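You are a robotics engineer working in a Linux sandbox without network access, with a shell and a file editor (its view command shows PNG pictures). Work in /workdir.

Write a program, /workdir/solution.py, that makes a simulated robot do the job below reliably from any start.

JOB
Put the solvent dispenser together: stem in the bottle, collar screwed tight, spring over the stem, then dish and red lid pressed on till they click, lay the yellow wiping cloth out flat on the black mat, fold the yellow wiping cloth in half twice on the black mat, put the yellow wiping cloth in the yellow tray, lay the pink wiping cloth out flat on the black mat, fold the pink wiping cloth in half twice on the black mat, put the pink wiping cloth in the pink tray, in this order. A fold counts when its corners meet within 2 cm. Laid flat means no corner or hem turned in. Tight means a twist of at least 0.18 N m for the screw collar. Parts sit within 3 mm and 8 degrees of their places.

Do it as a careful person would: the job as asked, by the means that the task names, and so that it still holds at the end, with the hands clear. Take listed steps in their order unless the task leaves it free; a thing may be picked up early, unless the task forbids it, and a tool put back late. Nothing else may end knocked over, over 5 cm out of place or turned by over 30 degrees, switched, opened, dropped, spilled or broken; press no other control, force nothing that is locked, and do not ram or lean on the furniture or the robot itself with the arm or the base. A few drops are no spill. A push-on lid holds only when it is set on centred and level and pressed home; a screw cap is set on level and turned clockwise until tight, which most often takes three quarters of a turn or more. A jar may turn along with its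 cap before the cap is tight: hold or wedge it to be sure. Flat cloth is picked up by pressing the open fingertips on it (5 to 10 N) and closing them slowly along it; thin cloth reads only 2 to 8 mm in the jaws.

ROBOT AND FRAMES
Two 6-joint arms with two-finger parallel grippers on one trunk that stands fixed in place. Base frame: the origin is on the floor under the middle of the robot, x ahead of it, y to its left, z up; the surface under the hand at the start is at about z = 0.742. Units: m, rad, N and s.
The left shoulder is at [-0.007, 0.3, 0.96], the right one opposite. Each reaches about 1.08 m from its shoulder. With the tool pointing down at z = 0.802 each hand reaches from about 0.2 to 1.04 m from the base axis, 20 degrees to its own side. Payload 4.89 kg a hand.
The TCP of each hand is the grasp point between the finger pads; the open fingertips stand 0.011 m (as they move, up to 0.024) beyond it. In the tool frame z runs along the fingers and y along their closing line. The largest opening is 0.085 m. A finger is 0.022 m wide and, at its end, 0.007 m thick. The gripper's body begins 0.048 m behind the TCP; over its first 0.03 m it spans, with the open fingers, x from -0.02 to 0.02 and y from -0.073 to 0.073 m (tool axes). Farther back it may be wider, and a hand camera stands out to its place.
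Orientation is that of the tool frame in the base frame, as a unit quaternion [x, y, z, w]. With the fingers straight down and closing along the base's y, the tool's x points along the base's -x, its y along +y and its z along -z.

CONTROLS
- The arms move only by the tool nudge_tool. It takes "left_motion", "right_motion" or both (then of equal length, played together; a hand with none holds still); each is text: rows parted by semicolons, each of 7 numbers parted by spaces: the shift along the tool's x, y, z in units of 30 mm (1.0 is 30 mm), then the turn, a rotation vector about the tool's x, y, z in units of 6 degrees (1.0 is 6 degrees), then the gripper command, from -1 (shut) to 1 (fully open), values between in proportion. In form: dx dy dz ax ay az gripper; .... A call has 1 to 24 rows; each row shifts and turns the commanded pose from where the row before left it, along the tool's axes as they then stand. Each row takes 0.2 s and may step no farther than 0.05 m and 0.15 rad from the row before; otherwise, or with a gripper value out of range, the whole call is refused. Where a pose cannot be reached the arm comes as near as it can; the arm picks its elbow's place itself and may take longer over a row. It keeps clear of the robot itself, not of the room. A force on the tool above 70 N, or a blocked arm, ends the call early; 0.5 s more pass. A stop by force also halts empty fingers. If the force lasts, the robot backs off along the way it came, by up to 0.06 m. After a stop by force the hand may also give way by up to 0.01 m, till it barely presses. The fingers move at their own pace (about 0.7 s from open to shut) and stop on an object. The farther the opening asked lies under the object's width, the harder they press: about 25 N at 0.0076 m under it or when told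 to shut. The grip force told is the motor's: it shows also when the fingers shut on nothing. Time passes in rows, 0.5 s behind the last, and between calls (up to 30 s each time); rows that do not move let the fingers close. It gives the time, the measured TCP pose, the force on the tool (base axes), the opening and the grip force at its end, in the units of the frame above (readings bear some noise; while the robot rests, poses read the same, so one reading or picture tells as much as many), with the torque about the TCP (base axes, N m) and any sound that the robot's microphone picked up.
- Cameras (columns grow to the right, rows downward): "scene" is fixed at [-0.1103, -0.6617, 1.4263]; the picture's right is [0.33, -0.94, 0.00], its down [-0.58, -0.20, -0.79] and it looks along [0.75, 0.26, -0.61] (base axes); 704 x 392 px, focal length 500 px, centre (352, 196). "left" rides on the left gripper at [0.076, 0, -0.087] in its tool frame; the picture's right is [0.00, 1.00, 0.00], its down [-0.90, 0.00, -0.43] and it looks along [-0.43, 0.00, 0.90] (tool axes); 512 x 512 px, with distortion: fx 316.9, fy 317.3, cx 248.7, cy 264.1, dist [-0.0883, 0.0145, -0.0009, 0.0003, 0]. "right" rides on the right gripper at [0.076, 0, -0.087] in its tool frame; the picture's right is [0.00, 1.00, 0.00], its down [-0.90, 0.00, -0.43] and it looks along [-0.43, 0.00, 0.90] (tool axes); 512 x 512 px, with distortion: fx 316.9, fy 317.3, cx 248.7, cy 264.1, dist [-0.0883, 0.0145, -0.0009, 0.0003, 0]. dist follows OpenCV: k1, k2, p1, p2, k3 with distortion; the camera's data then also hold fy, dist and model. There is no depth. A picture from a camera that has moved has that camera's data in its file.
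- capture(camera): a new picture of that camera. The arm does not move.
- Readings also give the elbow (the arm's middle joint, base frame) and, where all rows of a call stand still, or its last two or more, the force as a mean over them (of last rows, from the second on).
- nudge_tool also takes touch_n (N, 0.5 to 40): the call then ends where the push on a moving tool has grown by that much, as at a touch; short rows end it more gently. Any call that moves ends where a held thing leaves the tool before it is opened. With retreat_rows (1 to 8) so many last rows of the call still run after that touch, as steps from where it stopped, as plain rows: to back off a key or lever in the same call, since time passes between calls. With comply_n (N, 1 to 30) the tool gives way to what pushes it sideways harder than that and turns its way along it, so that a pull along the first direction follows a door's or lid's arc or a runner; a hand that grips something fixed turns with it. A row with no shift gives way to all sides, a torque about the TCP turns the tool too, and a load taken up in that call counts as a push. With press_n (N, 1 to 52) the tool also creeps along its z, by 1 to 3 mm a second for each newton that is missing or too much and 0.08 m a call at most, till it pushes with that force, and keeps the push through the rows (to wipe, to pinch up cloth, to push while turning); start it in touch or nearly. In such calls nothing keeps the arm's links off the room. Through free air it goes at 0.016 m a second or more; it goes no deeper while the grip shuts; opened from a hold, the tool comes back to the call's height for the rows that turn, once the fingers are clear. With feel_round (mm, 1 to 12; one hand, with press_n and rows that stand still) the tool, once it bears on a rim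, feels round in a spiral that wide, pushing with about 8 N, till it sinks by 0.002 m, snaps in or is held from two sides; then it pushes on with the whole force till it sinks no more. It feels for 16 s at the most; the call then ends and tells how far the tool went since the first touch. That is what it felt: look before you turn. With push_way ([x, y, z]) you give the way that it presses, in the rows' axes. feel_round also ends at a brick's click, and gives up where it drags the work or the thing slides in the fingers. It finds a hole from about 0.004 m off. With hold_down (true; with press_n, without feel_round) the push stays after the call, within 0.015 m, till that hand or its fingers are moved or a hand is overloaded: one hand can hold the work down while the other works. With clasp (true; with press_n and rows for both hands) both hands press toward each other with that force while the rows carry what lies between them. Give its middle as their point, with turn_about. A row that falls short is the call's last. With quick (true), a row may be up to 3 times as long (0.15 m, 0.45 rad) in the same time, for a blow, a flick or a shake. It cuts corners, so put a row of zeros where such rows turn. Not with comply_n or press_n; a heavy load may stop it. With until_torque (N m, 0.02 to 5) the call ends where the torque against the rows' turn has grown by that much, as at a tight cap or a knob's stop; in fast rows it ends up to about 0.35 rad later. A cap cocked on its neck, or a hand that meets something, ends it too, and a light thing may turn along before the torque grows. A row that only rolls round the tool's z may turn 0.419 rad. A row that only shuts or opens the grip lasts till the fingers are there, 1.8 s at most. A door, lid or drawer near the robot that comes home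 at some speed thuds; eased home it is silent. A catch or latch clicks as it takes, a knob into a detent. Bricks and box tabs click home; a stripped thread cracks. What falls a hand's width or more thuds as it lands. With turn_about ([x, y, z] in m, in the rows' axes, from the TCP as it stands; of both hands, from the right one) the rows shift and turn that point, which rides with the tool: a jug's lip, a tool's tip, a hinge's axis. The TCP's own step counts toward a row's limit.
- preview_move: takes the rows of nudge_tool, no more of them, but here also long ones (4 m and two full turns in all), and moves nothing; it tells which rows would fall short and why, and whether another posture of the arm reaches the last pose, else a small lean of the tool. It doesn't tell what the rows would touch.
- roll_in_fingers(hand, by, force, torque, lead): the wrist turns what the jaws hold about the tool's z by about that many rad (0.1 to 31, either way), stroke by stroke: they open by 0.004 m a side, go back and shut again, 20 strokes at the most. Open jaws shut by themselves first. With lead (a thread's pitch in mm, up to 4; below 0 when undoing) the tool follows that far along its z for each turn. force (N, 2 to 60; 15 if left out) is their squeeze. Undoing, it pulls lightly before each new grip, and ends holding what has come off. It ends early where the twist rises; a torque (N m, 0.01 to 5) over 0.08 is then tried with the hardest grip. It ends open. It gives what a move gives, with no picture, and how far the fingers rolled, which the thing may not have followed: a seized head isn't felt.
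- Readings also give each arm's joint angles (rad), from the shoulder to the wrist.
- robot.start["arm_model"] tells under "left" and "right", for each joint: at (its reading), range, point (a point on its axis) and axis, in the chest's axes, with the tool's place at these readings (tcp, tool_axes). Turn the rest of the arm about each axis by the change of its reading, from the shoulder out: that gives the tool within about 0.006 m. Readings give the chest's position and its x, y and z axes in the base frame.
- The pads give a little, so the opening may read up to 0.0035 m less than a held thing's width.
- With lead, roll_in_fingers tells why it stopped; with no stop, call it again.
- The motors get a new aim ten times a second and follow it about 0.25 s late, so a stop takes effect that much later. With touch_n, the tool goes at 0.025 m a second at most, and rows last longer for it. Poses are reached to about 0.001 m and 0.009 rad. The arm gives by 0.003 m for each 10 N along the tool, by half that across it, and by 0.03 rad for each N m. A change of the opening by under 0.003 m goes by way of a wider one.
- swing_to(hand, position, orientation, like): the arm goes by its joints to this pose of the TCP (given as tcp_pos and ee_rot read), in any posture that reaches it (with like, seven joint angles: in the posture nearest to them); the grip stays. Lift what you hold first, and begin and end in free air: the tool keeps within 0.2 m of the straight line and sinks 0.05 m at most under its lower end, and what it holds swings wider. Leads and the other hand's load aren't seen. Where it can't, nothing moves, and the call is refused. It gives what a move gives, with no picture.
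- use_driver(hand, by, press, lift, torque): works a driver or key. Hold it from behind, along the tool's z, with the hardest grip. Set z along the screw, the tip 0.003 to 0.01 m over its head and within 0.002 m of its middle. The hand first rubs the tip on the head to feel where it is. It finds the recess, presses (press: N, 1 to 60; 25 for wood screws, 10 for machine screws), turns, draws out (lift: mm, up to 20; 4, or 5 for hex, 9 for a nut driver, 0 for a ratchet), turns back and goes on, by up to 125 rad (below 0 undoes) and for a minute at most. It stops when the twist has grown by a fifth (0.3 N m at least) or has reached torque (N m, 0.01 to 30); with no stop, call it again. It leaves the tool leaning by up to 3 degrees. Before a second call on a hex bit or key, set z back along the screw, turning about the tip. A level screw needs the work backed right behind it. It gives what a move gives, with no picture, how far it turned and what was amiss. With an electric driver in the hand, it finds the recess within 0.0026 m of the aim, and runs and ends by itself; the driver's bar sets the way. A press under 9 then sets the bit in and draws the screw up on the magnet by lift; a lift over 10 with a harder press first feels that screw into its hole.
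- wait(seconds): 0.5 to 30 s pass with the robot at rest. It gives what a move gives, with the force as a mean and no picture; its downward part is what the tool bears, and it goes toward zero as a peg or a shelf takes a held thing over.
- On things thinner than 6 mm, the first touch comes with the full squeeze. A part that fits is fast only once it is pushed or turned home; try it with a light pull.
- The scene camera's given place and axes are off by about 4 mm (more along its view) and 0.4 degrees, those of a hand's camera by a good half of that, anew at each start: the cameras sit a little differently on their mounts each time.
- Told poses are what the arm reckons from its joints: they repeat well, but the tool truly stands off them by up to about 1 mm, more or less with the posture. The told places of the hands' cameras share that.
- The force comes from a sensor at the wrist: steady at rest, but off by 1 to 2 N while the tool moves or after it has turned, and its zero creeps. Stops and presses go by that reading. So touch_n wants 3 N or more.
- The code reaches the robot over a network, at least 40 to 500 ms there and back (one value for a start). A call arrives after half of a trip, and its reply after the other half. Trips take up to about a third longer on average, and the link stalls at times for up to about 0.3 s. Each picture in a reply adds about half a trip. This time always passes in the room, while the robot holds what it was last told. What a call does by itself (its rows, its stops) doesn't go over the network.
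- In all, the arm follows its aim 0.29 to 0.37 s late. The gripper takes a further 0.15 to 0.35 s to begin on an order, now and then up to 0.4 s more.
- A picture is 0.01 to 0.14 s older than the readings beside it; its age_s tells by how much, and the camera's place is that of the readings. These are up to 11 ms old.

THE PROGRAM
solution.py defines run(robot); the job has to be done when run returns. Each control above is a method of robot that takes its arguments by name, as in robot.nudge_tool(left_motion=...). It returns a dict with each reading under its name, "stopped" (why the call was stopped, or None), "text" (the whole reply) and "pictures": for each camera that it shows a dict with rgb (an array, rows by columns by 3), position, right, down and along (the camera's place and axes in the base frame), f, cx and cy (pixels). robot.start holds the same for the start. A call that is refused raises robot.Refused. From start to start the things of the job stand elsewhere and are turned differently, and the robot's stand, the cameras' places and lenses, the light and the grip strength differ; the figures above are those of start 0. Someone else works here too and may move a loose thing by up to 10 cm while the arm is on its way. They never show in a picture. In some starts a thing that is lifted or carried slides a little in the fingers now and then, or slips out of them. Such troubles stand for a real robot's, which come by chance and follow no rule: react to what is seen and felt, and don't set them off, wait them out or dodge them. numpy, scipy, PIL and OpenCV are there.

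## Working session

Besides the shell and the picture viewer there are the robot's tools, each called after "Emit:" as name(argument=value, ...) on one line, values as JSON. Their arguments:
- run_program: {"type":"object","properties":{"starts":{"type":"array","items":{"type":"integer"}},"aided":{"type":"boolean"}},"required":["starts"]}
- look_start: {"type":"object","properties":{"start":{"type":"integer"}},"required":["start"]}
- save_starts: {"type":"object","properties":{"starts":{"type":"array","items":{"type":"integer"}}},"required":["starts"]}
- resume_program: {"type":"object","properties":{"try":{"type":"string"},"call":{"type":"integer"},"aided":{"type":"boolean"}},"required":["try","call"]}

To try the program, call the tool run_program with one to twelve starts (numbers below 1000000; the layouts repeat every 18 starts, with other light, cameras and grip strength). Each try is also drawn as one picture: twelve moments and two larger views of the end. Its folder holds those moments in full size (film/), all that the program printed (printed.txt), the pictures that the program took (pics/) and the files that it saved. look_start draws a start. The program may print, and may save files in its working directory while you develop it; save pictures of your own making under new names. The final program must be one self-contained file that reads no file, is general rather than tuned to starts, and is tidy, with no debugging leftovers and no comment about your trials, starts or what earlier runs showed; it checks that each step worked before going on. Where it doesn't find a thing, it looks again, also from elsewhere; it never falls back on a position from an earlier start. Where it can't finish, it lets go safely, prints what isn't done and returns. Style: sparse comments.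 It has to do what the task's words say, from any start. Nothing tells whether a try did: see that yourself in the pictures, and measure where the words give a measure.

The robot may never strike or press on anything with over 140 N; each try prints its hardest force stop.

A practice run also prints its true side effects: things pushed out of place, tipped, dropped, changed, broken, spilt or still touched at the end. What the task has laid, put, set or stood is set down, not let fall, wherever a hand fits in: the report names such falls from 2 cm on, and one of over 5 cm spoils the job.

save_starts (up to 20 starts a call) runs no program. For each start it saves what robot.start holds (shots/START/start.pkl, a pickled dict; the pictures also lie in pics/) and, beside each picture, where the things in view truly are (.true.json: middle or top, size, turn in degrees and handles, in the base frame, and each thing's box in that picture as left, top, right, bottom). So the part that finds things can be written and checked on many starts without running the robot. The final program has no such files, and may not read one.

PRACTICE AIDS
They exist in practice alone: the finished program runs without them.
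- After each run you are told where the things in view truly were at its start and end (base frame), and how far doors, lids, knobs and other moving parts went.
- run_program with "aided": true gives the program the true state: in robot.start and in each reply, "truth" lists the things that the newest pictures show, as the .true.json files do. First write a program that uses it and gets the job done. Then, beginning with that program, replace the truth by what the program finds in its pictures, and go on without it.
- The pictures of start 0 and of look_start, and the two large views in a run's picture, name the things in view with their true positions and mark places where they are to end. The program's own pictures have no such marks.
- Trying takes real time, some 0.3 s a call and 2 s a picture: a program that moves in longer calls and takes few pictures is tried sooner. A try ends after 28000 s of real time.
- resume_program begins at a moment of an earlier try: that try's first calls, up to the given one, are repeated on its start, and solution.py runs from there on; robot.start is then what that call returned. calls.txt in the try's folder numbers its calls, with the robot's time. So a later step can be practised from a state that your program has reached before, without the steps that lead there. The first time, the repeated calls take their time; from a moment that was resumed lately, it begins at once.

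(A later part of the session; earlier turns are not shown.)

Emit:
run_program(starts=[1047,1048,1049,1050,1051,1052,1053,1054,1055,1056,1057,1058], aided=true)

```text
start 1047: the program ran to its end; ended at 1090 s after 605 calls; force stops 1, the hardest at 70 N; side effects: none; picture: runs/038_start1047/film.png
truly, at the start (base frame, m): pump stem middle [0.771, -0.502, 0.752], turned 81.0 degrees; bronze spring middle [0.71, -0.506, 0.75], turned 70.0 degrees; screw collar middle [0.655, -0.493, 0.751], turned 49.0 degrees; steel dish middle [0.646, -0.382, 0.751], turned 22.0 degrees; red dust lid middle [0.771, -0.255, 0.748], turned 107.0 degrees; yellow wiping cloth middle [0.489, -0.129, 0.756], its own corners [[0.428, -0.043, 0.741], [0.426, -0.151, 0.741], [0.443, -0.199, 0.743], [0.617, -0.082, 0.741]], 34% lying open; black mat top [0.55, -0.435, 0.742], turned -90.0 degrees; yellow tray top [0.476, -0.723, 0.744], turned -96.0 degrees; pink wiping cloth middle [0.786, -0.132, 0.759], its own corners [[0.776, -0.133, 0.741], [0.78, -0.226, 0.767], [0.746, -0.143, 0.788], [0.847, -0.064, 0.741]], 29% lying open; pink tray top [0.702, -0.721, 0.744], turned -93.0 degrees; yellow tray middle [0.476, -0.723, 0.755], turned -96.0 degrees; brass thumb nut middle [0.495, 0.067, 0.748], turned -90.0 degrees; mist hood middle [0.495, 0.128, 0.765], turned -90.0 degrees; brass thumb nut middle [0.557, 0.067, 0.748], turned -90.0 degrees; dispenser bottle middle [0.79, -0.435, 0.786], turned -90.0 degrees; mist hood middle [0.557, 0.128, 0.765], turned -90.0 degrees
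truly, at the end (base frame, m): pump stem middle [0.794, -0.439, 0.807], turned -17.0 degrees; bronze spring middle [0.793, -0.438, 0.846], turned 70.0 degrees; screw collar middle [0.794, -0.438, 0.829], turned -62.0 degrees; steel dish middle [0.794, -0.439, 0.866], turned 22.0 degrees; red dust lid middle [0.794, -0.439, 0.871], turned -178.0 degrees; yellow wiping cloth middle [0.48, -0.719, 0.749], its own corners [[0.546, -0.655, 0.749], [0.545, -0.659, 0.746], [0.549, -0.68, 0.768], [0.546, -0.659, 0.77]], 27% lying open; black mat top [0.55, -0.435, 0.742], turned -90.0 degrees; yellow tray top [0.476, -0.723, 0.744], turned -96.0 degrees; pink wiping cloth middle [0.786, -0.132, 0.759], its own corners [[0.776, -0.133, 0.741], [0.781, -0.226, 0.767], [0.746, -0.142, 0.788], [0.847, -0.064, 0.741]], 29% lying open; pink tray top [0.702, -0.721, 0.744], turned -93.0 degrees; brass thumb nut middle [0.495, 0.067, 0.748], turned -90.0 degrees; brass thumb nut middle [0.557, 0.067, 0.748], turned -90.0 degrees; yellow tray middle [0.476, -0.723, 0.755], turned -96.0 degrees; pink tray middle [0.702, -0.721, 0.755], turned -93.0 degrees
truly, parts that move: bottom left small parts cabinet drawer slides from 0 (shut) to 125 (open) mm: 0 at the start, 0 to 0 on the way, 0 at the end; third left small parts cabinet drawer slides from 0 (shut) to 125 (open) mm: 0 at the start, 0 to 0 on the way, 0 at the end; second left small parts cabinet drawer slides from 0 (shut) to 125 (open) mm: 0 at the start, 0 to 0 on the way, 0 at the end
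Not done: the yellow cloth, the pink cloth, because there were too many attempts.

start 1048: the program ran to its end; ended at 1121 s after 581 calls; force stops 0; side effects: none; picture: runs/038_start1048/film.png
truly, at the start (base frame, m): pump stem middle [0.768, -0.37, 0.754], turned -179.0 degrees; bronze spring middle [0.719, -0.361, 0.75], turned 130.0 degrees; screw collar middle [0.637, -0.442, 0.751], turned -100.0 degrees; steel dish middle [0.887, -0.528, 0.749], turned 13.0 degrees; red dust lid middle [0.823, -0.197, 0.748], turned 14.0 degrees; yellow wiping cloth middle [0.468, -0.192, 0.756], its own corners [[0.394, -0.116, 0.741], [0.417, -0.226, 0.741], [0.43, -0.264, 0.757], [0.573, -0.108, 0.741]], 33% lying open; black mat top [0.55, -0.485, 0.742], turned -90.0 degrees; yellow tray top [0.485, -0.78, 0.744], turned -88.0 degrees; pink wiping cloth middle [0.743, -0.138, 0.76], its own corners [[0.732, -0.13, 0.741], [0.76, -0.225, 0.777], [0.708, -0.154, 0.793], [0.781, -0.042, 0.741]], 27% lying open; pink tray top [0.742, -0.774, 0.744], turned -82.0 degrees; mist hood middle [0.557, 0.078, 0.765], turned -90.0 degrees; brass thumb nut middle [0.557, 0.017, 0.748], turned -90.0 degrees; mist hood middle [0.495, 0.078, 0.765], turned -90.0 degrees; brass thumb nut middle [0.495, 0.017, 0.748], turned -90.0 degrees; red link plug middle [0.62, 0.08, 0.752], turned -90.0 degrees; mist hood middle [0.557, 0.14, 0.765], turned -90.0 degrees
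truly, at the end (base frame, m): pump stem middle [0.793, -0.487, 0.807], turned -11.0 degrees; bronze spring middle [0.794, -0.486, 0.846], turned 132.0 degrees; screw collar middle [0.794, -0.486, 0.829], turned 151.0 degrees; steel dish middle [0.793, -0.487, 0.866], turned -2.0 degrees; red dust lid middle [0.793, -0.487, 0.871], turned 14.0 degrees; yellow wiping cloth middle [0.617, -0.447, 0.748], its own corners [[0.514, -0.367, 0.755], [0.628, -0.28, 0.741], [0.525, -0.523, 0.743], [0.596, -0.593, 0.753]], 52% lying open; black mat top [0.55, -0.485, 0.742], turned -90.0 degrees; yellow tray top [0.485, -0.78, 0.744], turned -88.0 degrees; pink wiping cloth middle [0.743, -0.138, 0.76], its own corners [[0.732, -0.13, 0.741], [0.761, -0.223, 0.776], [0.708, -0.154, 0.793], [0.781, -0.042, 0.741]], 27% lying open; pink tray top [0.742, -0.774, 0.744], turned -82.0 degrees; mist hood middle [0.495, 0.14, 0.765], turned -90.0 degrees; mist hood middle [0.495, 0.078, 0.765], turned -90.0 degrees; mist hood middle [0.557, 0.14, 0.765], turned -90.0 degrees; yellow tray middle [0.485, -0.78, 0.755], turned -88.0 degrees; blue battery cell middle [0.7, 0.152, 0.753], turned -90.0 degrees; blue battery cell middle [0.7, 0.106, 0.753], turned 90.0 degrees
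Not done: the yellow cloth, the pink cloth, because there were too many attempts.

start 1049: the program ran to its end; ended at 1064 s after 561 calls; force stops 0; side effects: none; picture: runs/038_start1049/film.png
truly, at the start (base frame, m): pump stem middle [0.905, -0.317, 0.751], turned 11.0 degrees; bronze spring middle [1.008, -0.358, 0.748], turned -126.0 degrees; screw collar middle [0.597, -0.391, 0.751], turned 171.0 degrees; steel dish middle [0.951, -0.497, 0.749], turned -122.0 degrees; red dust lid middle [0.87, -0.131, 0.748], turned 137.0 degrees; yellow wiping cloth middle [0.563, -0.063, 0.756], its own corners [[0.515, 0.022, 0.746], [0.502, -0.079, 0.741], [0.51, -0.123, 0.749], [0.693, -0.013, 0.741]], 34% lying open; black mat top [0.6, -0.335, 0.742], turned -90.0 degrees; yellow tray top [0.525, -0.622, 0.744], turned -96.0 degrees; pink wiping cloth middle [0.842, -0.015, 0.757], its own corners [[0.829, -0.017, 0.741], [0.853, -0.114, 0.756], [0.887, -0.075, 0.749], [0.899, 0.071, 0.741]], 35% lying open; pink tray top [0.754, -0.616, 0.744], turned -91.0 degrees; brass thumb nut middle [0.545, 0.167, 0.748], turned -90.0 degrees; brass thumb nut middle [0.607, 0.167, 0.748], turned -90.0 degrees; mist hood middle [0.545, 0.228, 0.765], turned -90.0 degrees; mist hood middle [0.607, 0.228, 0.765], turned -90.0 degrees; yellow tray middle [0.525, -0.622, 0.755], turned -96.0 degrees; red link plug middle [0.67, 0.23, 0.752], turned -90.0 degrees
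truly, at the end (base frame, m): pump stem middle [0.852, -0.327, 0.807], turned -74.0 degrees; bronze spring middle [0.851, -0.327, 0.846], turned -128.0 degrees; screw collar middle [0.851, -0.327, 0.829], turned -6.0 degrees; steel dish middle [0.852, -0.327, 0.866], turned -122.0 degrees; red dust lid middle [0.852, -0.327, 0.871], turned 171.0 degrees; yellow wiping cloth middle [0.55, -0.331, 0.748], its own corners [[0.604, -0.313, 0.766], [0.605, -0.256, 0.755], [0.619, -0.269, 0.751], [0.619, -0.273, 0.748]], 25% lying open; black mat top [0.6, -0.335, 0.742], turned -90.0 degrees; yellow tray top [0.525, -0.622, 0.744], turned -96.0 degrees; pink wiping cloth middle [0.842, -0.015, 0.757], its own corners [[0.829, -0.017, 0.741], [0.853, -0.114, 0.756], [0.887, -0.075, 0.749], [0.899, 0.071, 0.741]], 35% lying open; pink tray top [0.754, -0.616, 0.744], turned -91.0 degrees; mist hood middle [0.545, 0.228, 0.765], turned -90.0 degrees; brass thumb nut middle [0.545, 0.167, 0.748], turned -90.0 degrees; brass thumb nut middle [0.607, 0.167, 0.748], turned -90.0 degrees; yellow tray middle [0.525, -0.622, 0.755], turned -96.0 degrees; second left small parts cabinet drawer middle [0.206, -0.942, 1.075], slid to 0.0 (shut 0.0, open 0.125); third left small parts cabinet drawer middle [0.206, -0.942, 1.002], slid to 0.0 (shut 0.0, open 0.125)
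truly, parts that move: second left small parts cabinet drawer slides from 0 (shut) to 125 (open) mm: 0 at the start, 0 to 0 on the way, 0 at the end; third left small parts cabinet drawer slides from 0 (shut) to 125 (open) mm: 0 at the start, 0 to 0 on the way, 0 at the end
Not done: the yellow cloth, the pink cloth, because there were too many attempts.

start 1050: the program ran to its end; ended at 1071 s after 583 calls; force stops 0; side effects: none; picture: runs/038_start1050/film.png
truly, at the start (base frame, m): pump stem middle [0.936, -0.264, 0.751], turned -98.0 degrees; bronze spring middle [0.628, -0.438, 0.75], turned -20.0 degrees; screw collar middle [0.825, -0.437, 0.749], turned 67.0 degrees; steel dish middle [0.937, -0.518, 0.749], turned 45.0 degrees; red dust lid middle [0.697, -0.155, 0.75], turned -55.0 degrees; yellow wiping cloth middle [0.55, -0.03, 0.758], its own corners [[0.464, 0.059, 0.741], [0.479, -0.054, 0.741], [0.494, -0.077, 0.765], [0.677, 0.015, 0.741]], 32% lying open; black mat top [0.6, -0.335, 0.742], turned -90.0 degrees; yellow tray top [0.517, -0.625, 0.744], turned -92.0 degrees; pink wiping cloth middle [0.781, 0.009, 0.76], its own corners [[0.787, 0.011, 0.741], [0.768, -0.086, 0.769], [0.735, 0.013, 0.797], [0.843, 0.09, 0.741]], 27% lying open; pink tray top [0.779, -0.626, 0.744], turned -81.0 degrees; brass thumb nut middle [0.607, 0.167, 0.748], turned -90.0 degrees; mist hood middle [0.607, 0.228, 0.765], turned -90.0 degrees; blue battery cell middle [0.75, 0.164, 0.753], turned -90.0 degrees; brass thumb nut middle [0.545, 0.167, 0.748], turned -90.0 degrees; mist hood middle [0.545, 0.228, 0.765], turned -90.0 degrees; red link plug middle [0.67, 0.23, 0.752], turned -90.0 degrees
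truly, at the end (base frame, m): pump stem middle [0.848, -0.328, 0.807], turned 45.0 degrees; bronze spring middle [0.848, -0.329, 0.846], turned -16.0 degrees; screw collar middle [0.848, -0.328, 0.829], turned -139.0 degrees; steel dish middle [0.848, -0.328, 0.866], turned 45.0 degrees; red dust lid middle [0.848, -0.328, 0.871], turned -53.0 degrees; yellow wiping cloth middle [0.52, -0.628, 0.749], its own corners [[0.584, -0.564, 0.745], [0.584, -0.571, 0.754], [0.581, -0.554, 0.754], [0.583, -0.563, 0.748]], 26% lying open; black mat top [0.6, -0.335, 0.742], turned -90.0 degrees; yellow tray top [0.517, -0.625, 0.744], turned -92.0 degrees; pink wiping cloth middle [0.779, -0.622, 0.748], its own corners [[0.827, -0.542, 0.749], [0.827, -0.545, 0.745], [0.83, -0.553, 0.754], [0.827, -0.542, 0.756]], 27% lying open; pink tray top [0.779, -0.626, 0.744], turned -81.0 degrees; brass thumb nut middle [0.545, 0.167, 0.748], turned -90.0 degrees; yellow tray middle [0.517, -0.625, 0.755], turned -92.0 degrees; second left small parts cabinet drawer middle [0.206, -0.942, 1.075], slid to 0.0 (shut 0.0, open 0.125); third left small parts cabinet drawer middle [0.206, -0.942, 1.002], slid to 0.0 (shut 0.0, open 0.125); bottom left small parts cabinet drawer middle [0.206, -0.942, 0.929], slid to 0.0 (shut 0.0, open 0.125); pink tray middle [0.779, -0.626, 0.755], turned -81.0 degrees
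truly, parts that move: second left small parts cabinet drawer slides from 0 (shut) to 125 (open) mm: 0 at the start, 0 to 0 on the way, 0 at the end; third left small parts cabinet drawer slides from 0 (shut) to 125 (open) mm: 0 at the start, 0 to 0 on the way, 0 at the end; bottom left small parts cabinet drawer slides from 0 (shut) to 125 (open) mm: 0 at the start, 0 to 0 on the way, 0 at the end

start 1051: the program ran to its end; ended at 1073 s after 559 calls; force stops 0; side effects: none; picture: runs/038_start1051/film.png
truly, at the start (base frame, m): pump stem middle [0.819, -0.176, 0.751], turned -89.0 degrees; bronze spring middle [0.937, -0.271, 0.748], turned -88.0 degrees; screw collar middle [0.836, -0.568, 0.749], turned -179.0 degrees; steel dish middle [0.587, -0.328, 0.751], turned -18.0 degrees; red dust lid middle [0.935, -0.39, 0.748], turned 40.0 degrees; yellow wiping cloth middle [0.448, -0.085, 0.755], its own corners [[0.398, 0.0, 0.742], [0.382, -0.102, 0.741], [0.391, -0.149, 0.75], [0.576, -0.036, 0.741]], 34% lying open; black mat top [0.55, -0.385, 0.742], turned -90.0 degrees; yellow tray top [0.466, -0.68, 0.744], turned -90.0 degrees; pink wiping cloth middle [0.708, -0.101, 0.761], its own corners [[0.684, -0.092, 0.741], [0.714, -0.183, 0.764], [0.733, -0.14, 0.775], [0.756, 0.001, 0.741]], 27% lying open; pink tray top [0.697, -0.685, 0.744], turned -86.0 degrees; yellow tray middle [0.466, -0.68, 0.755], turned -90.0 degrees; pink tray middle [0.697, -0.685, 0.755], turned -86.0 degrees; dispenser bottle middle [0.79, -0.385, 0.786], turned -90.0 degrees; mist hood middle [0.495, 0.178, 0.765], turned -90.0 degrees; brass thumb nut middle [0.495, 0.117, 0.748], turned -90.0 degrees; mist hood middle [0.557, 0.178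, 0.765], turned -90.0 degrees
truly, at the end (base frame, m): pump stem middle [0.792, -0.383, 0.807], turned 3.0 degrees; bronze spring middle [0.793, -0.382, 0.846], turned -87.0 degrees; screw collar middle [0.793, -0.383, 0.829], turned 108.0 degrees; steel dish middle [0.792, -0.383, 0.866], turned -17.0 degrees; red dust lid middle [0.792, -0.383, 0.871], turned 55.0 degrees; yellow wiping cloth middle [0.464, -0.686, 0.749], its own corners [[0.525, -0.624, 0.753], [0.525, -0.623, 0.745], [0.525, -0.616, 0.747], [0.526, -0.614, 0.749]], 26% lying open; black mat top [0.55, -0.385, 0.742], turned -90.0 degrees; yellow tray top [0.466, -0.68, 0.744], turned -90.0 degrees; pink wiping cloth middle [0.619, -0.359, 0.753], its own corners [[0.648, -0.456, 0.768], [0.62, -0.192, 0.744], [0.559, -0.398, 0.758], [0.575, -0.439, 0.752]], 33% lying open; pink tray top [0.697, -0.685, 0.744], turned -86.0 degrees; yellow tray middle [0.466, -0.68, 0.755], turned -90.0 degrees; pink tray middle [0.697, -0.685, 0.755], turned -86.0 degrees
truly, parts that move: bottom left small parts cabinet drawer slides from 0 (shut) to 125 (open) mm: 0 at the start, 0 to 0 on the way, 0 at the end; third left small parts cabinet drawer slides from 0 (shut) to 125 (open) mm: 0 at the start, 0 to 0 on the way, 0 at the end; second left small parts cabinet drawer slides from 0 (shut) to 125 (open) mm: 0 at the start, 0 to 0 on the way, 0 at the end
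Not done: the pink cloth, because there were too many attempts.

start 1052: the program ran to its end; ended at 1074 s after 507 calls; force stops 0; side effects: none; picture: runs/038_start1052/film.png
truly, at the start (base frame, m): pump stem middle [0.902, -0.174, 0.751], turned -162.0 degrees; bronze spring middle [0.681, -0.325, 0.75], turned -69.0 degrees; screw collar middle [0.7, -0.475, 0.751], turned 87.0 degrees; steel dish middle [0.664, -0.397, 0.751], turned 22.0 degrees; red dust lid middle [0.99, -0.41, 0.748], turned 31.0 degrees; yellow wiping cloth middle [0.563, -0.063, 0.756], its own corners [[0.515, 0.022, 0.746], [0.502, -0.079, 0.741], [0.51, -0.123, 0.749], [0.693, -0.013, 0.741]], 34% lying open; black mat top [0.6, -0.335, 0.742], turned -90.0 degrees; yellow tray top [0.53, -0.643, 0.744], turned -90.0 degrees; pink wiping cloth middle [0.793, -0.013, 0.762], its own corners [[0.778, -0.011, 0.741], [0.822, -0.096, 0.767], [0.77, -0.019, 0.795], [0.824, 0.082, 0.741]], 24% lying open; pink tray top [0.776, -0.631, 0.744], turned -94.0 degrees; brass thumb nut middle [0.545, 0.167, 0.748], turned -90.0 degrees; brass thumb nut middle [0.607, 0.167, 0.748], turned -90.0 degrees; mist hood middle [0.545, 0.228, 0.765], turned -90.0 degrees; mist hood middle [0.607, 0.228, 0.765], turned -90.0 degrees; yellow tray middle [0.53, -0.643, 0.755], turned -90.0 degrees; red link plug middle [0.67, 0.23, 0.752], turned -90.0 degrees
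truly, at the end (base frame, m): pump stem middle [0.845, -0.334, 0.807], turned -165.0 degrees; bronze spring middle [0.845, -0.334, 0.846], turned -71.0 degrees; screw collar middle [0.846, -0.334, 0.829], turned 176.0 degrees; steel dish middle [0.845, -0.334, 0.866], turned 22.0 degrees; red dust lid middle [0.845, -0.334, 0.871], turned 31.0 degrees; yellow wiping cloth middle [0.552, -0.352, 0.745], its own corners [[0.662, -0.502, 0.743], [0.702, -0.237, 0.743], [0.438, -0.2, 0.743], [0.425, -0.457, 0.743]], 90% lying open; black mat top [0.6, -0.335, 0.742], turned -90.0 degrees; yellow tray top [0.53, -0.643, 0.744], turned -90.0 degrees; pink wiping cloth middle [0.793, -0.013, 0.762], its own corners [[0.778, -0.011, 0.741], [0.822, -0.096, 0.767], [0.77, -0.019, 0.795], [0.824, 0.082, 0.741]], 24% lying open; pink tray top [0.776, -0.631, 0.744], turned -94.0 degrees; mist hood middle [0.545, 0.228, 0.765], turned -90.0 degrees; brass thumb nut middle [0.545, 0.167, 0.748], turned -90.0 degrees; mist hood middle [0.545, 0.29, 0.765], turned -90.0 degrees; mist hood middle [0.607, 0.228, 0.765], turned -90.0 degrees; brass thumb nut middle [0.607, 0.167, 0.748], turned -90.0 degrees; yellow tray middle [0.53, -0.643, 0.755], turned -90.0 degrees
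Not done: the yellow cloth, the pink cloth, because there were too many attempts.

start 1053: the program ran to its end; ended at 1080 s after 582 calls; force stops 0; side effects: none; picture: runs/038_start1053/film.png
truly, at the start (base frame, m): pump stem middle [0.755, -0.258, 0.752], turned -43.0 degrees; bronze spring middle [0.899, -0.166, 0.748], turned -139.0 degrees; screw collar middle [0.897, -0.518, 0.749], turned 4.0 degrees; steel dish middle [0.959, -0.31, 0.749], turned -174.0 degrees; red dust lid middle [0.711, -0.496, 0.75], turned 67.0 degrees; yellow wiping cloth middle [0.502, -0.092, 0.757], its own corners [[0.443, -0.008, 0.741], [0.44, -0.117, 0.741], [0.451, -0.162, 0.741], [0.629, -0.039, 0.741]], 33% lying open; black mat top [0.6, -0.385, 0.742], turned -90.0 degrees; yellow tray top [0.529, -0.673, 0.744], turned -88.0 degrees; pink wiping cloth middle [0.78, -0.055, 0.76], its own corners [[0.782, -0.056, 0.741], [0.773, -0.139, 0.761], [0.761, -0.094, 0.81], [0.81, 0.056, 0.741]], 28% lying open; pink tray top [0.751, -0.675, 0.744], turned -82.0 degrees; mist hood middle [0.545, 0.178, 0.765], turned -90.0 degrees; brass thumb nut middle [0.545, 0.117, 0.748], turned -90.0 degrees; mist hood middle [0.607, 0.178, 0.765], turned -90.0 degrees; brass thumb nut middle [0.607, 0.117, 0.748], turned -90.0 degrees; mist hood middle [0.545, 0.24, 0.765], turned -90.0 degrees; mist hood middle [0.607, 0.24, 0.765], turned -90.0 degrees
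truly, at the end (base frame, m): bronze spring middle [0.843, -0.384, 0.846], turned -139.0 degrees; screw collar middle [0.844, -0.385, 0.829], turned 84.0 degrees; steel dish middle [0.844, -0.385, 0.866], turned -174.0 degrees; red dust lid middle [0.844, -0.385, 0.871], turned 68.0 degrees; yellow wiping cloth middle [0.529, -0.68, 0.749], its own corners [[0.59, -0.616, 0.754], [0.588, -0.615, 0.745], [0.588, -0.611, 0.747], [0.592, -0.61, 0.749]], 25% lying open; black mat top [0.6, -0.385, 0.742], turned -90.0 degrees; yellow tray top [0.529, -0.673, 0.744], turned -88.0 degrees; pink wiping cloth middle [0.543, -0.049, 0.756], its own corners [[0.607, -0.083, 0.741], [0.651, -0.077, 0.741], [0.567, -0.057, 0.741], [0.511, 0.027, 0.741]], 30% lying open; pink tray top [0.751, -0.675, 0.744], turned -82.0 degrees; brass thumb nut middle [0.545, 0.117, 0.748], turned -90.0 degrees; brass thumb nut middle [0.607, 0.117, 0.748], turned -90.0 degrees; yellow tray middle [0.529, -0.673, 0.755], turned -88.0 degrees; blue battery cell middle [0.75, 0.114, 0.753], turned -90.0 degrees; pink tray middle [0.751, -0.675, 0.755], turned -82.0 degrees; second left small parts cabinet drawer middle [0.206, -0.992, 1.075], slid to 0.0 (shut 0.0, open 0.125); third left small parts cabinet drawer middle [0.206, -0.992, 1.002], slid to 0.0 (shut 0.0, open 0.125)
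truly, parts that move: bottom left small parts cabinet drawer slides from 0 (shut) to 125 (open) mm: 0 at the start, 0 to 0 on the way, 0 at the end; third left small parts cabinet drawer slides from 0 (shut) to 125 (open) mm: 0 at the start, 0 to 0 on the way, 0 at the end; second left small parts cabinet drawer slides from 0 (shut) to 125 (open) mm: 0 at the start, 0 to 0 on the way, 0 at the end
Not done: the pink cloth, because there were too many attempts.

start 1054: the program ran to its end; ended at 1075 s after 526 calls; force stops 0; side effects: none; picture: runs/038_start1054/film.png
truly, at the start (base frame, m): pump stem middle [0.966, -0.237, 0.751], turned -5.0 degrees; bronze spring middle [0.997, -0.451, 0.748], turned -10.0 degrees; screw collar middle [0.945, -0.2, 0.749], turned 54.0 degrees; steel dish middle [0.884, -0.457, 0.749], turned -89.0 degrees; red dust lid middle [0.708, -0.404, 0.75], turned 123.0 degrees; yellow wiping cloth middle [0.512, -0.038, 0.755], its own corners [[0.474, 0.043, 0.746], [0.449, -0.056, 0.741], [0.458, -0.102, 0.746], [0.631, -0.005, 0.741]], 32% lying open; black mat top [0.6, -0.335, 0.742], turned -90.0 degrees; yellow tray top [0.535, -0.625, 0.744], turned -90.0 degrees; pink wiping cloth middle [0.814, 0.007, 0.757], its own corners [[0.823, -0.005, 0.741], [0.803, -0.102, 0.759], [0.785, 0.02, 0.788], [0.859, 0.104, 0.741]], 30% lying open; pink tray top [0.765, -0.632, 0.744], turned -90.0 degrees; brass thumb nut middle [0.545, 0.167, 0.748], turned -90.0 degrees; mist hood middle [0.545, 0.228, 0.765], turned -90.0 degrees; yellow tray middle [0.535, -0.625, 0.755], turned -90.0 degrees; brass thumb nut middle [0.607, 0.167, 0.748], turned -90.0 degrees; mist hood middle [0.607, 0.228,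 0.765], turned -90.0 degrees; dispenser bottle middle [0.84, -0.335, 0.786], turned -90.0 degrees
truly, at the end (base frame, m): pump stem middle [0.853, -0.33, 0.807], turned -68.0 degrees; bronze spring middle [0.852, -0.33, 0.846], turned -10.0 degrees; screw collar middle [0.853, -0.33, 0.829], turned -127.0 degrees; steel dish middle [0.853, -0.33, 0.866], turned -88.0 degrees; red dust lid middle [0.853, -0.33, 0.871], turned 126.0 degrees; yellow wiping cloth middle [0.535, -0.622, 0.749], its own corners [[0.596, -0.565, 0.763], [0.594, -0.553, 0.745], [0.597, -0.551, 0.752], [0.596, -0.551, 0.754]], 26% lying open; black mat top [0.6, -0.335, 0.742], turned -90.0 degrees; yellow tray top [0.535, -0.625, 0.744], turned -90.0 degrees; pink wiping cloth middle [0.574, -0.347, 0.744], its own corners [[0.448, -0.214, 0.743], [0.429, -0.456, 0.743], [0.698, -0.492, 0.743], [0.72, -0.218, 0.75]], 96% lying open; pink tray top [0.765, -0.632, 0.744], turned -90.0 degrees; mist hood middle [0.545, 0.228, 0.765], turned -90.0 degrees; brass thumb nut middle [0.545, 0.167, 0.748], turned -90.0 degrees; mist hood middle [0.545, 0.29, 0.765], turned -90.0 degrees; mist hood middle [0.607, 0.228, 0.765], turned -90.0 degrees; brass thumb nut middle [0.607, 0.167, 0.748], turned -90.0 degrees; mist hood middle [0.607, 0.29, 0.765], turned -90.0 degrees
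truly, parts that move: second left small parts cabinet drawer slides from 0 (shut) to 125 (open) mm: 0 at the start, 0 to 0 on the way, 0 at the end; third left small parts cabinet drawer slides from 0 (shut) to 125 (open) mm: 0 at the start, 0 to 0 on the way, 0 at the end; bottom left small parts cabinet drawer slides from 0 (shut) to 125 (open) mm: 0 at the start, 0 to 0 on the way, 0 at the end
Not done: the pink cloth, because there were too many attempts.

start 1055: the program ran to its end; ended at 1120 s after 589 calls; force stops 0; side effects: none; picture: runs/038_start1055/film.png
truly, at the start (base frame, m): pump stem middle [0.758, -0.508, 0.753], turned -168.0 degrees; bronze spring middle [0.851, -0.278, 0.748], turned 150.0 degrees; screw collar middle [0.928, -0.56, 0.749], turned 165.0 degrees; steel dish middle [0.947, -0.248, 0.749], turned -103.0 degrees; red dust lid middle [0.977, -0.449, 0.748], turned 175.0 degrees; yellow wiping cloth middle [0.564, -0.16, 0.755], its own corners [[0.463, -0.084, 0.741], [0.506, -0.182, 0.741], [0.521, -0.227, 0.751], [0.687, -0.096, 0.741]], 34% lying open; black mat top [0.65, -0.435, 0.742], turned -90.0 degrees; yellow tray top [0.571, -0.727, 0.744], turned -92.0 degrees; pink wiping cloth middle [0.832, -0.161, 0.757], its own corners [[0.818, -0.157, 0.741], [0.846, -0.251, 0.779], [0.805, -0.128, 0.757], [0.862, -0.065, 0.741]], 27% lying open; pink tray top [0.851, -0.736, 0.744], turned -89.0 degrees; yellow tray middle [0.571, -0.727, 0.755], turned -92.0 degrees; mist hood middle [0.595, 0.128, 0.765], turned -90.0 degrees; brass thumb nut middle [0.595, 0.067, 0.748], turned -90.0 degrees; mist hood middle [0.657, 0.128, 0.765], turned -90.0 degrees; mist hood middle [0.595, 0.19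, 0.765], turned -90.0 degrees; brass thumb nut middle [0.657, 0.067, 0.748], turned -90.0 degrees
truly, at the end (base frame, m): bronze spring middle [0.894, -0.434, 0.846], turned -135.0 degrees; screw collar middle [0.893, -0.434, 0.829], turned 72.0 degrees; steel dish middle [0.893, -0.434, 0.866], turned -103.0 degrees; red dust lid middle [0.893, -0.434, 0.871], turned 144.0 degrees; yellow wiping cloth middle [0.716, -0.396, 0.75], its own corners [[0.714, -0.236, 0.741], [0.625, -0.394, 0.743], [0.715, -0.587, 0.747], [0.683, -0.455, 0.745]], 36% lying open; black mat top [0.65, -0.435, 0.742], turned -90.0 degrees; yellow tray top [0.571, -0.727, 0.744], turned -92.0 degrees; pink wiping cloth middle [0.832, -0.161, 0.757], its own corners [[0.818, -0.157, 0.741], [0.846, -0.251, 0.779], [0.805, -0.128, 0.757], [0.862, -0.065, 0.741]], 27% lying open; pink tray top [0.851, -0.736, 0.744], turned -89.0 degrees; yellow tray middle [0.571, -0.727, 0.755], turned -92.0 degrees; second left small parts cabinet drawer middle [0.256, -1.042, 1.075], slid to 0.0 (shut 0.0, open 0.125); third left small parts cabinet drawer middle [0.256, -1.042, 1.002], slid to 0.0 (shut 0.0, open 0.125); bottom left small parts cabinet drawer middle [0.256, -1.042, 0.929], slid to 0.0 (shut 0.0, open 0.125)
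truly, parts that move: second left small parts cabinet drawer slides from 0 (shut) to 125 (open) mm: 0 at the start, 0 to 0 on the way, 0 at the end; third left small parts cabinet drawer slides from 0 (shut) to 125 (open) mm: 0 at the start, 0 to 0 on the way, 0 at the end; bottom left small parts cabinet drawer slides from 0 (shut) to 125 (open) mm: 0 at the start, 0 to 0 on the way, 0 at the end
Not done: the yellow cloth, the pink cloth, because there were too many attempts.

start 1056: the program ran to its end; ended at 828 s after 435 calls; force stops 1, the hardest at 70 N; side effects: none; picture: runs/038_start1056/film.png
truly, at the start (base frame, m): pump stem middle [0.806, -0.478, 0.751], turned 121.0 degrees; bronze spring middle [0.92, -0.534, 0.748], turned 40.0 degrees; screw collar middle [0.628, -0.343, 0.751], turned -56.0 degrees; steel dish middle [0.612, -0.486, 0.751], turned -76.0 degrees; red dust lid middle [0.712, -0.364, 0.75], turned -106.0 degrees; yellow wiping cloth middle [0.459, -0.08, 0.754], its own corners [[0.452, 0.01, 0.741], [0.397, -0.068, 0.741], [0.378, -0.126, 0.741], [0.603, -0.094, 0.741]], 37% lying open; black mat top [0.55, -0.385, 0.742], turned -90.0 degrees; yellow tray top [0.484, -0.671, 0.744], turned -86.0 degrees; pink wiping cloth middle [0.749, -0.081, 0.758], its own corners [[0.754, -0.092, 0.741], [0.725, -0.173, 0.778], [0.752, -0.132, 0.781], [0.82, -0.001, 0.741]], 29% lying open; pink tray top [0.753, -0.684, 0.744], turned -84.0 degrees; brass thumb nut middle [0.557, 0.117, 0.748], turned -90.0 degrees; yellow tray middle [0.484, -0.671, 0.755], turned -86.0 degrees; brass thumb nut middle [0.495, 0.117, 0.748], turned -90.0 degrees; mist hood middle [0.557, 0.178, 0.765], turned -90.0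 degrees; mist hood middle [0.495, 0.178, 0.765], turned -90.0 degrees; blue battery cell middle [0.7, 0.114, 0.753], turned -90.0 degrees
truly, at the end (base frame, m): bronze spring middle [0.792, -0.381, 0.846], turned 33.0 degrees; screw collar middle [0.792, -0.382, 0.829], turned -161.0 degrees; steel dish middle [0.793, -0.382, 0.866], turned -76.0 degrees; red dust lid middle [0.793, -0.382, 0.871], turned -101.0 degrees; yellow wiping cloth middle [0.485, -0.668, 0.749], its own corners [[0.547, -0.605, 0.759], [0.539, -0.595, 0.745], [0.537, -0.591, 0.749], [0.539, -0.59, 0.75]], 26% lying open; black mat top [0.55, -0.385, 0.742], turned -90.0 degrees; yellow tray top [0.484, -0.671, 0.744], turned -86.0 degrees; pink wiping cloth middle [0.749, -0.675, 0.75], its own corners [[0.811, -0.593, 0.745], [0.796, -0.603, 0.748], [0.795, -0.601, 0.752], [0.815, -0.618, 0.759]], 27% lying open; pink tray top [0.753, -0.684, 0.744], turned -84.0 degrees; yellow tray middle [0.484, -0.671, 0.755], turned -86.0 degrees; pink tray middle [0.753, -0.684, 0.755], turned -84.0 degrees
truly, parts that move: bottom left small parts cabinet drawer slides from 0 (shut) to 125 (open) mm: 0 at the start, 0 to 0 on the way, 0 at the end; third left small parts cabinet drawer slides from 0 (shut) to 125 (open) mm: 0 at the start, 0 to 0 on the way, 0 at the end; second left small parts cabinet drawer slides from 0 (shut) to 125 (open) mm: 0 at the start, 0 to 0 on the way, 0 at the end

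start 1057: the program ran to its end; ended at 1080 s after 609 calls; force stops 0; side effects: none; picture: runs/038_start1057/film.png
truly, at the start (base frame, m): pump stem middle [0.886, -0.233, 0.751], turned 169.0 degrees; bronze spring middle [0.777, -0.287, 0.748], turned -23.0 degrees; screw collar middle [0.829, -0.593, 0.749], turned -56.0 degrees; steel dish middle [0.874, -0.338, 0.749], turned 174.0 degrees; red dust lid middle [0.926, -0.456, 0.748], turned 153.0 degrees; yellow wiping cloth middle [0.513, -0.213, 0.756], its own corners [[0.465, -0.128, 0.746], [0.452, -0.229, 0.741], [0.46, -0.273, 0.749], [0.643, -0.163, 0.741]], 34% lying open; black mat top [0.55, -0.485, 0.742], turned -90.0 degrees; yellow tray top [0.485, -0.771, 0.744], turned -93.0 degrees; pink wiping cloth middle [0.765, -0.183, 0.762], its own corners [[0.783, -0.186, 0.746], [0.797, -0.268, 0.764], [0.741, -0.188, 0.799], [0.791, -0.073, 0.741]], 27% lying open; pink tray top [0.731, -0.778, 0.744], turned -83.0 degrees; brass thumb nut middle [0.495, 0.017, 0.748], turned -90.0 degrees; mist hood middle [0.495, 0.078, 0.765], turned -90.0 degrees; brass thumb nut middle [0.557, 0.017, 0.748], turned -90.0 degrees; mist hood middle [0.557, 0.078, 0.765], turned -90.0 degrees; mist hood middle [0.495, 0.14, 0.765], turned -90.0 degrees; mist hood middle [0.557, 0.14, 0.765], turned -90.0 degrees
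truly, at the end (base frame, m): bronze spring middle [0.79, -0.489, 0.846], turned 70.0 degrees; screw collar middle [0.79, -0.489, 0.829], turned 179.0 degrees; steel dish middle [0.79, -0.49, 0.866], turned 172.0 degrees; red dust lid middle [0.79, -0.49, 0.871], turned 153.0 degrees; yellow wiping cloth middle [0.516, -0.51, 0.746], its own corners [[0.652, -0.376, 0.743], [0.638, -0.642, 0.753], [0.41, -0.534, 0.745], [0.377, -0.385, 0.748]], 85% lying open; black mat top [0.55, -0.485, 0.742], turned -90.0 degrees; yellow tray top [0.485, -0.771, 0.744], turned -93.0 degrees; pink wiping cloth middle [0.765, -0.183, 0.762], its own corners [[0.783, -0.186, 0.746], [0.797, -0.268, 0.764], [0.741, -0.188, 0.799], [0.791, -0.073, 0.741]], 27% lying open; pink tray top [0.731, -0.778, 0.744], turned -83.0 degrees; yellow tray middle [0.485, -0.771, 0.755], turned -93.0 degrees; pink tray middle [0.731, -0.778, 0.755], turned -83.0 degrees; dispenser bottle middle [0.79, -0.489, 0.786], turned 147.0 degrees
Not done: the yellow cloth, the pink cloth, because there were too many attempts.

start 1058: the program ran to its end; ended at 1100 s after 597 calls; force stops 0; side effects: none; picture: runs/038_start1058/film.png
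truly, at the start (base frame, m): pump stem middle [0.914, -0.482, 0.751], turned 78.0 degrees; bronze spring middle [0.821, -0.152, 0.748], turned -155.0 degrees; screw collar middle [0.81, -0.49, 0.749], turned -11.0 degrees; steel dish middle [0.67, -0.419, 0.751], turned 97.0 degrees; red dust lid middle [0.903, -0.339, 0.748], turned 122.0 degrees; yellow wiping cloth middle [0.486, -0.076, 0.756], its own corners [[0.433, 0.012, 0.741], [0.424, -0.098, 0.741], [0.433, -0.153, 0.741], [0.613, -0.033, 0.741]], 34% lying open; black mat top [0.55, -0.385, 0.742], turned -90.0 degrees; yellow tray top [0.473, -0.68, 0.744], turned -88.0 degrees; pink wiping cloth middle [0.791, -0.041, 0.759], its own corners [[0.775, -0.026, 0.741], [0.786, -0.127, 0.765], [0.745, -0.029, 0.79], [0.856, 0.05, 0.741]], 29% lying open; pink tray top [0.74, -0.693, 0.744], turned -90.0 degrees; yellow tray middle [0.473, -0.68, 0.755], turned -88.0 degrees; pink tray middle [0.74, -0.693, 0.755], turned -90.0 degrees; brass thumb nut middle [0.495, 0.117, 0.748], turned -90.0 degrees; mist hood middle [0.495, 0.178, 0.765], turned -90.0 degrees; brass thumb nut middle [0.557, 0.117, 0.748], turned -90.0 degrees; mist hood middle [0.557, 0.178, 0.765], turned -90.0 degrees
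truly, at the end (base frame, m): bronze spring middle [0.791, -0.42, 0.846], turned -80.0 degrees; screw collar middle [0.791, -0.419, 0.829], turned -166.0 degrees; steel dish middle [0.79, -0.419, 0.866], turned 97.0 degrees; red dust lid middle [0.79, -0.419, 0.871], turned 122.0 degrees; yellow wiping cloth middle [0.465, -0.679, 0.75], its own corners [[0.537, -0.61, 0.749], [0.509, -0.602, 0.754], [0.52, -0.604, 0.756], [0.522, -0.615, 0.753]], 27% lying open; black mat top [0.55, -0.385, 0.742], turned -90.0 degrees; yellow tray top [0.473, -0.68, 0.744], turned -88.0 degrees; pink wiping cloth middle [0.509, -0.289, 0.748], its own corners [[0.561, -0.204, 0.751], [0.575, -0.242, 0.746], [0.567, -0.225, 0.747], [0.583, -0.23, 0.744]], 29% lying open; pink tray top [0.74, -0.693, 0.744], turned -90.0 degrees; yellow tray middle [0.473, -0.68, 0.755], turned -88.0 degrees; pink tray middle [0.74, -0.693, 0.755], turned -90.0 degrees
truly, parts that move: bottom left small parts cabinet drawer slides from 0 (shut) to 125 (open) mm: 0 at the start, 0 to 0 on the way, 0 at the end; third left small parts cabinet drawer slides from 0 (shut) to 125 (open) mm: 0 at the start, 0 to 0 on the way, 0 at the end; second left small parts cabinet drawer slides from 0 (shut) to 125 (open) mm: 0 at the start, 0 to 0 on the way, 0 at the end
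Not done: the pink cloth, because there were too many attempts.
```

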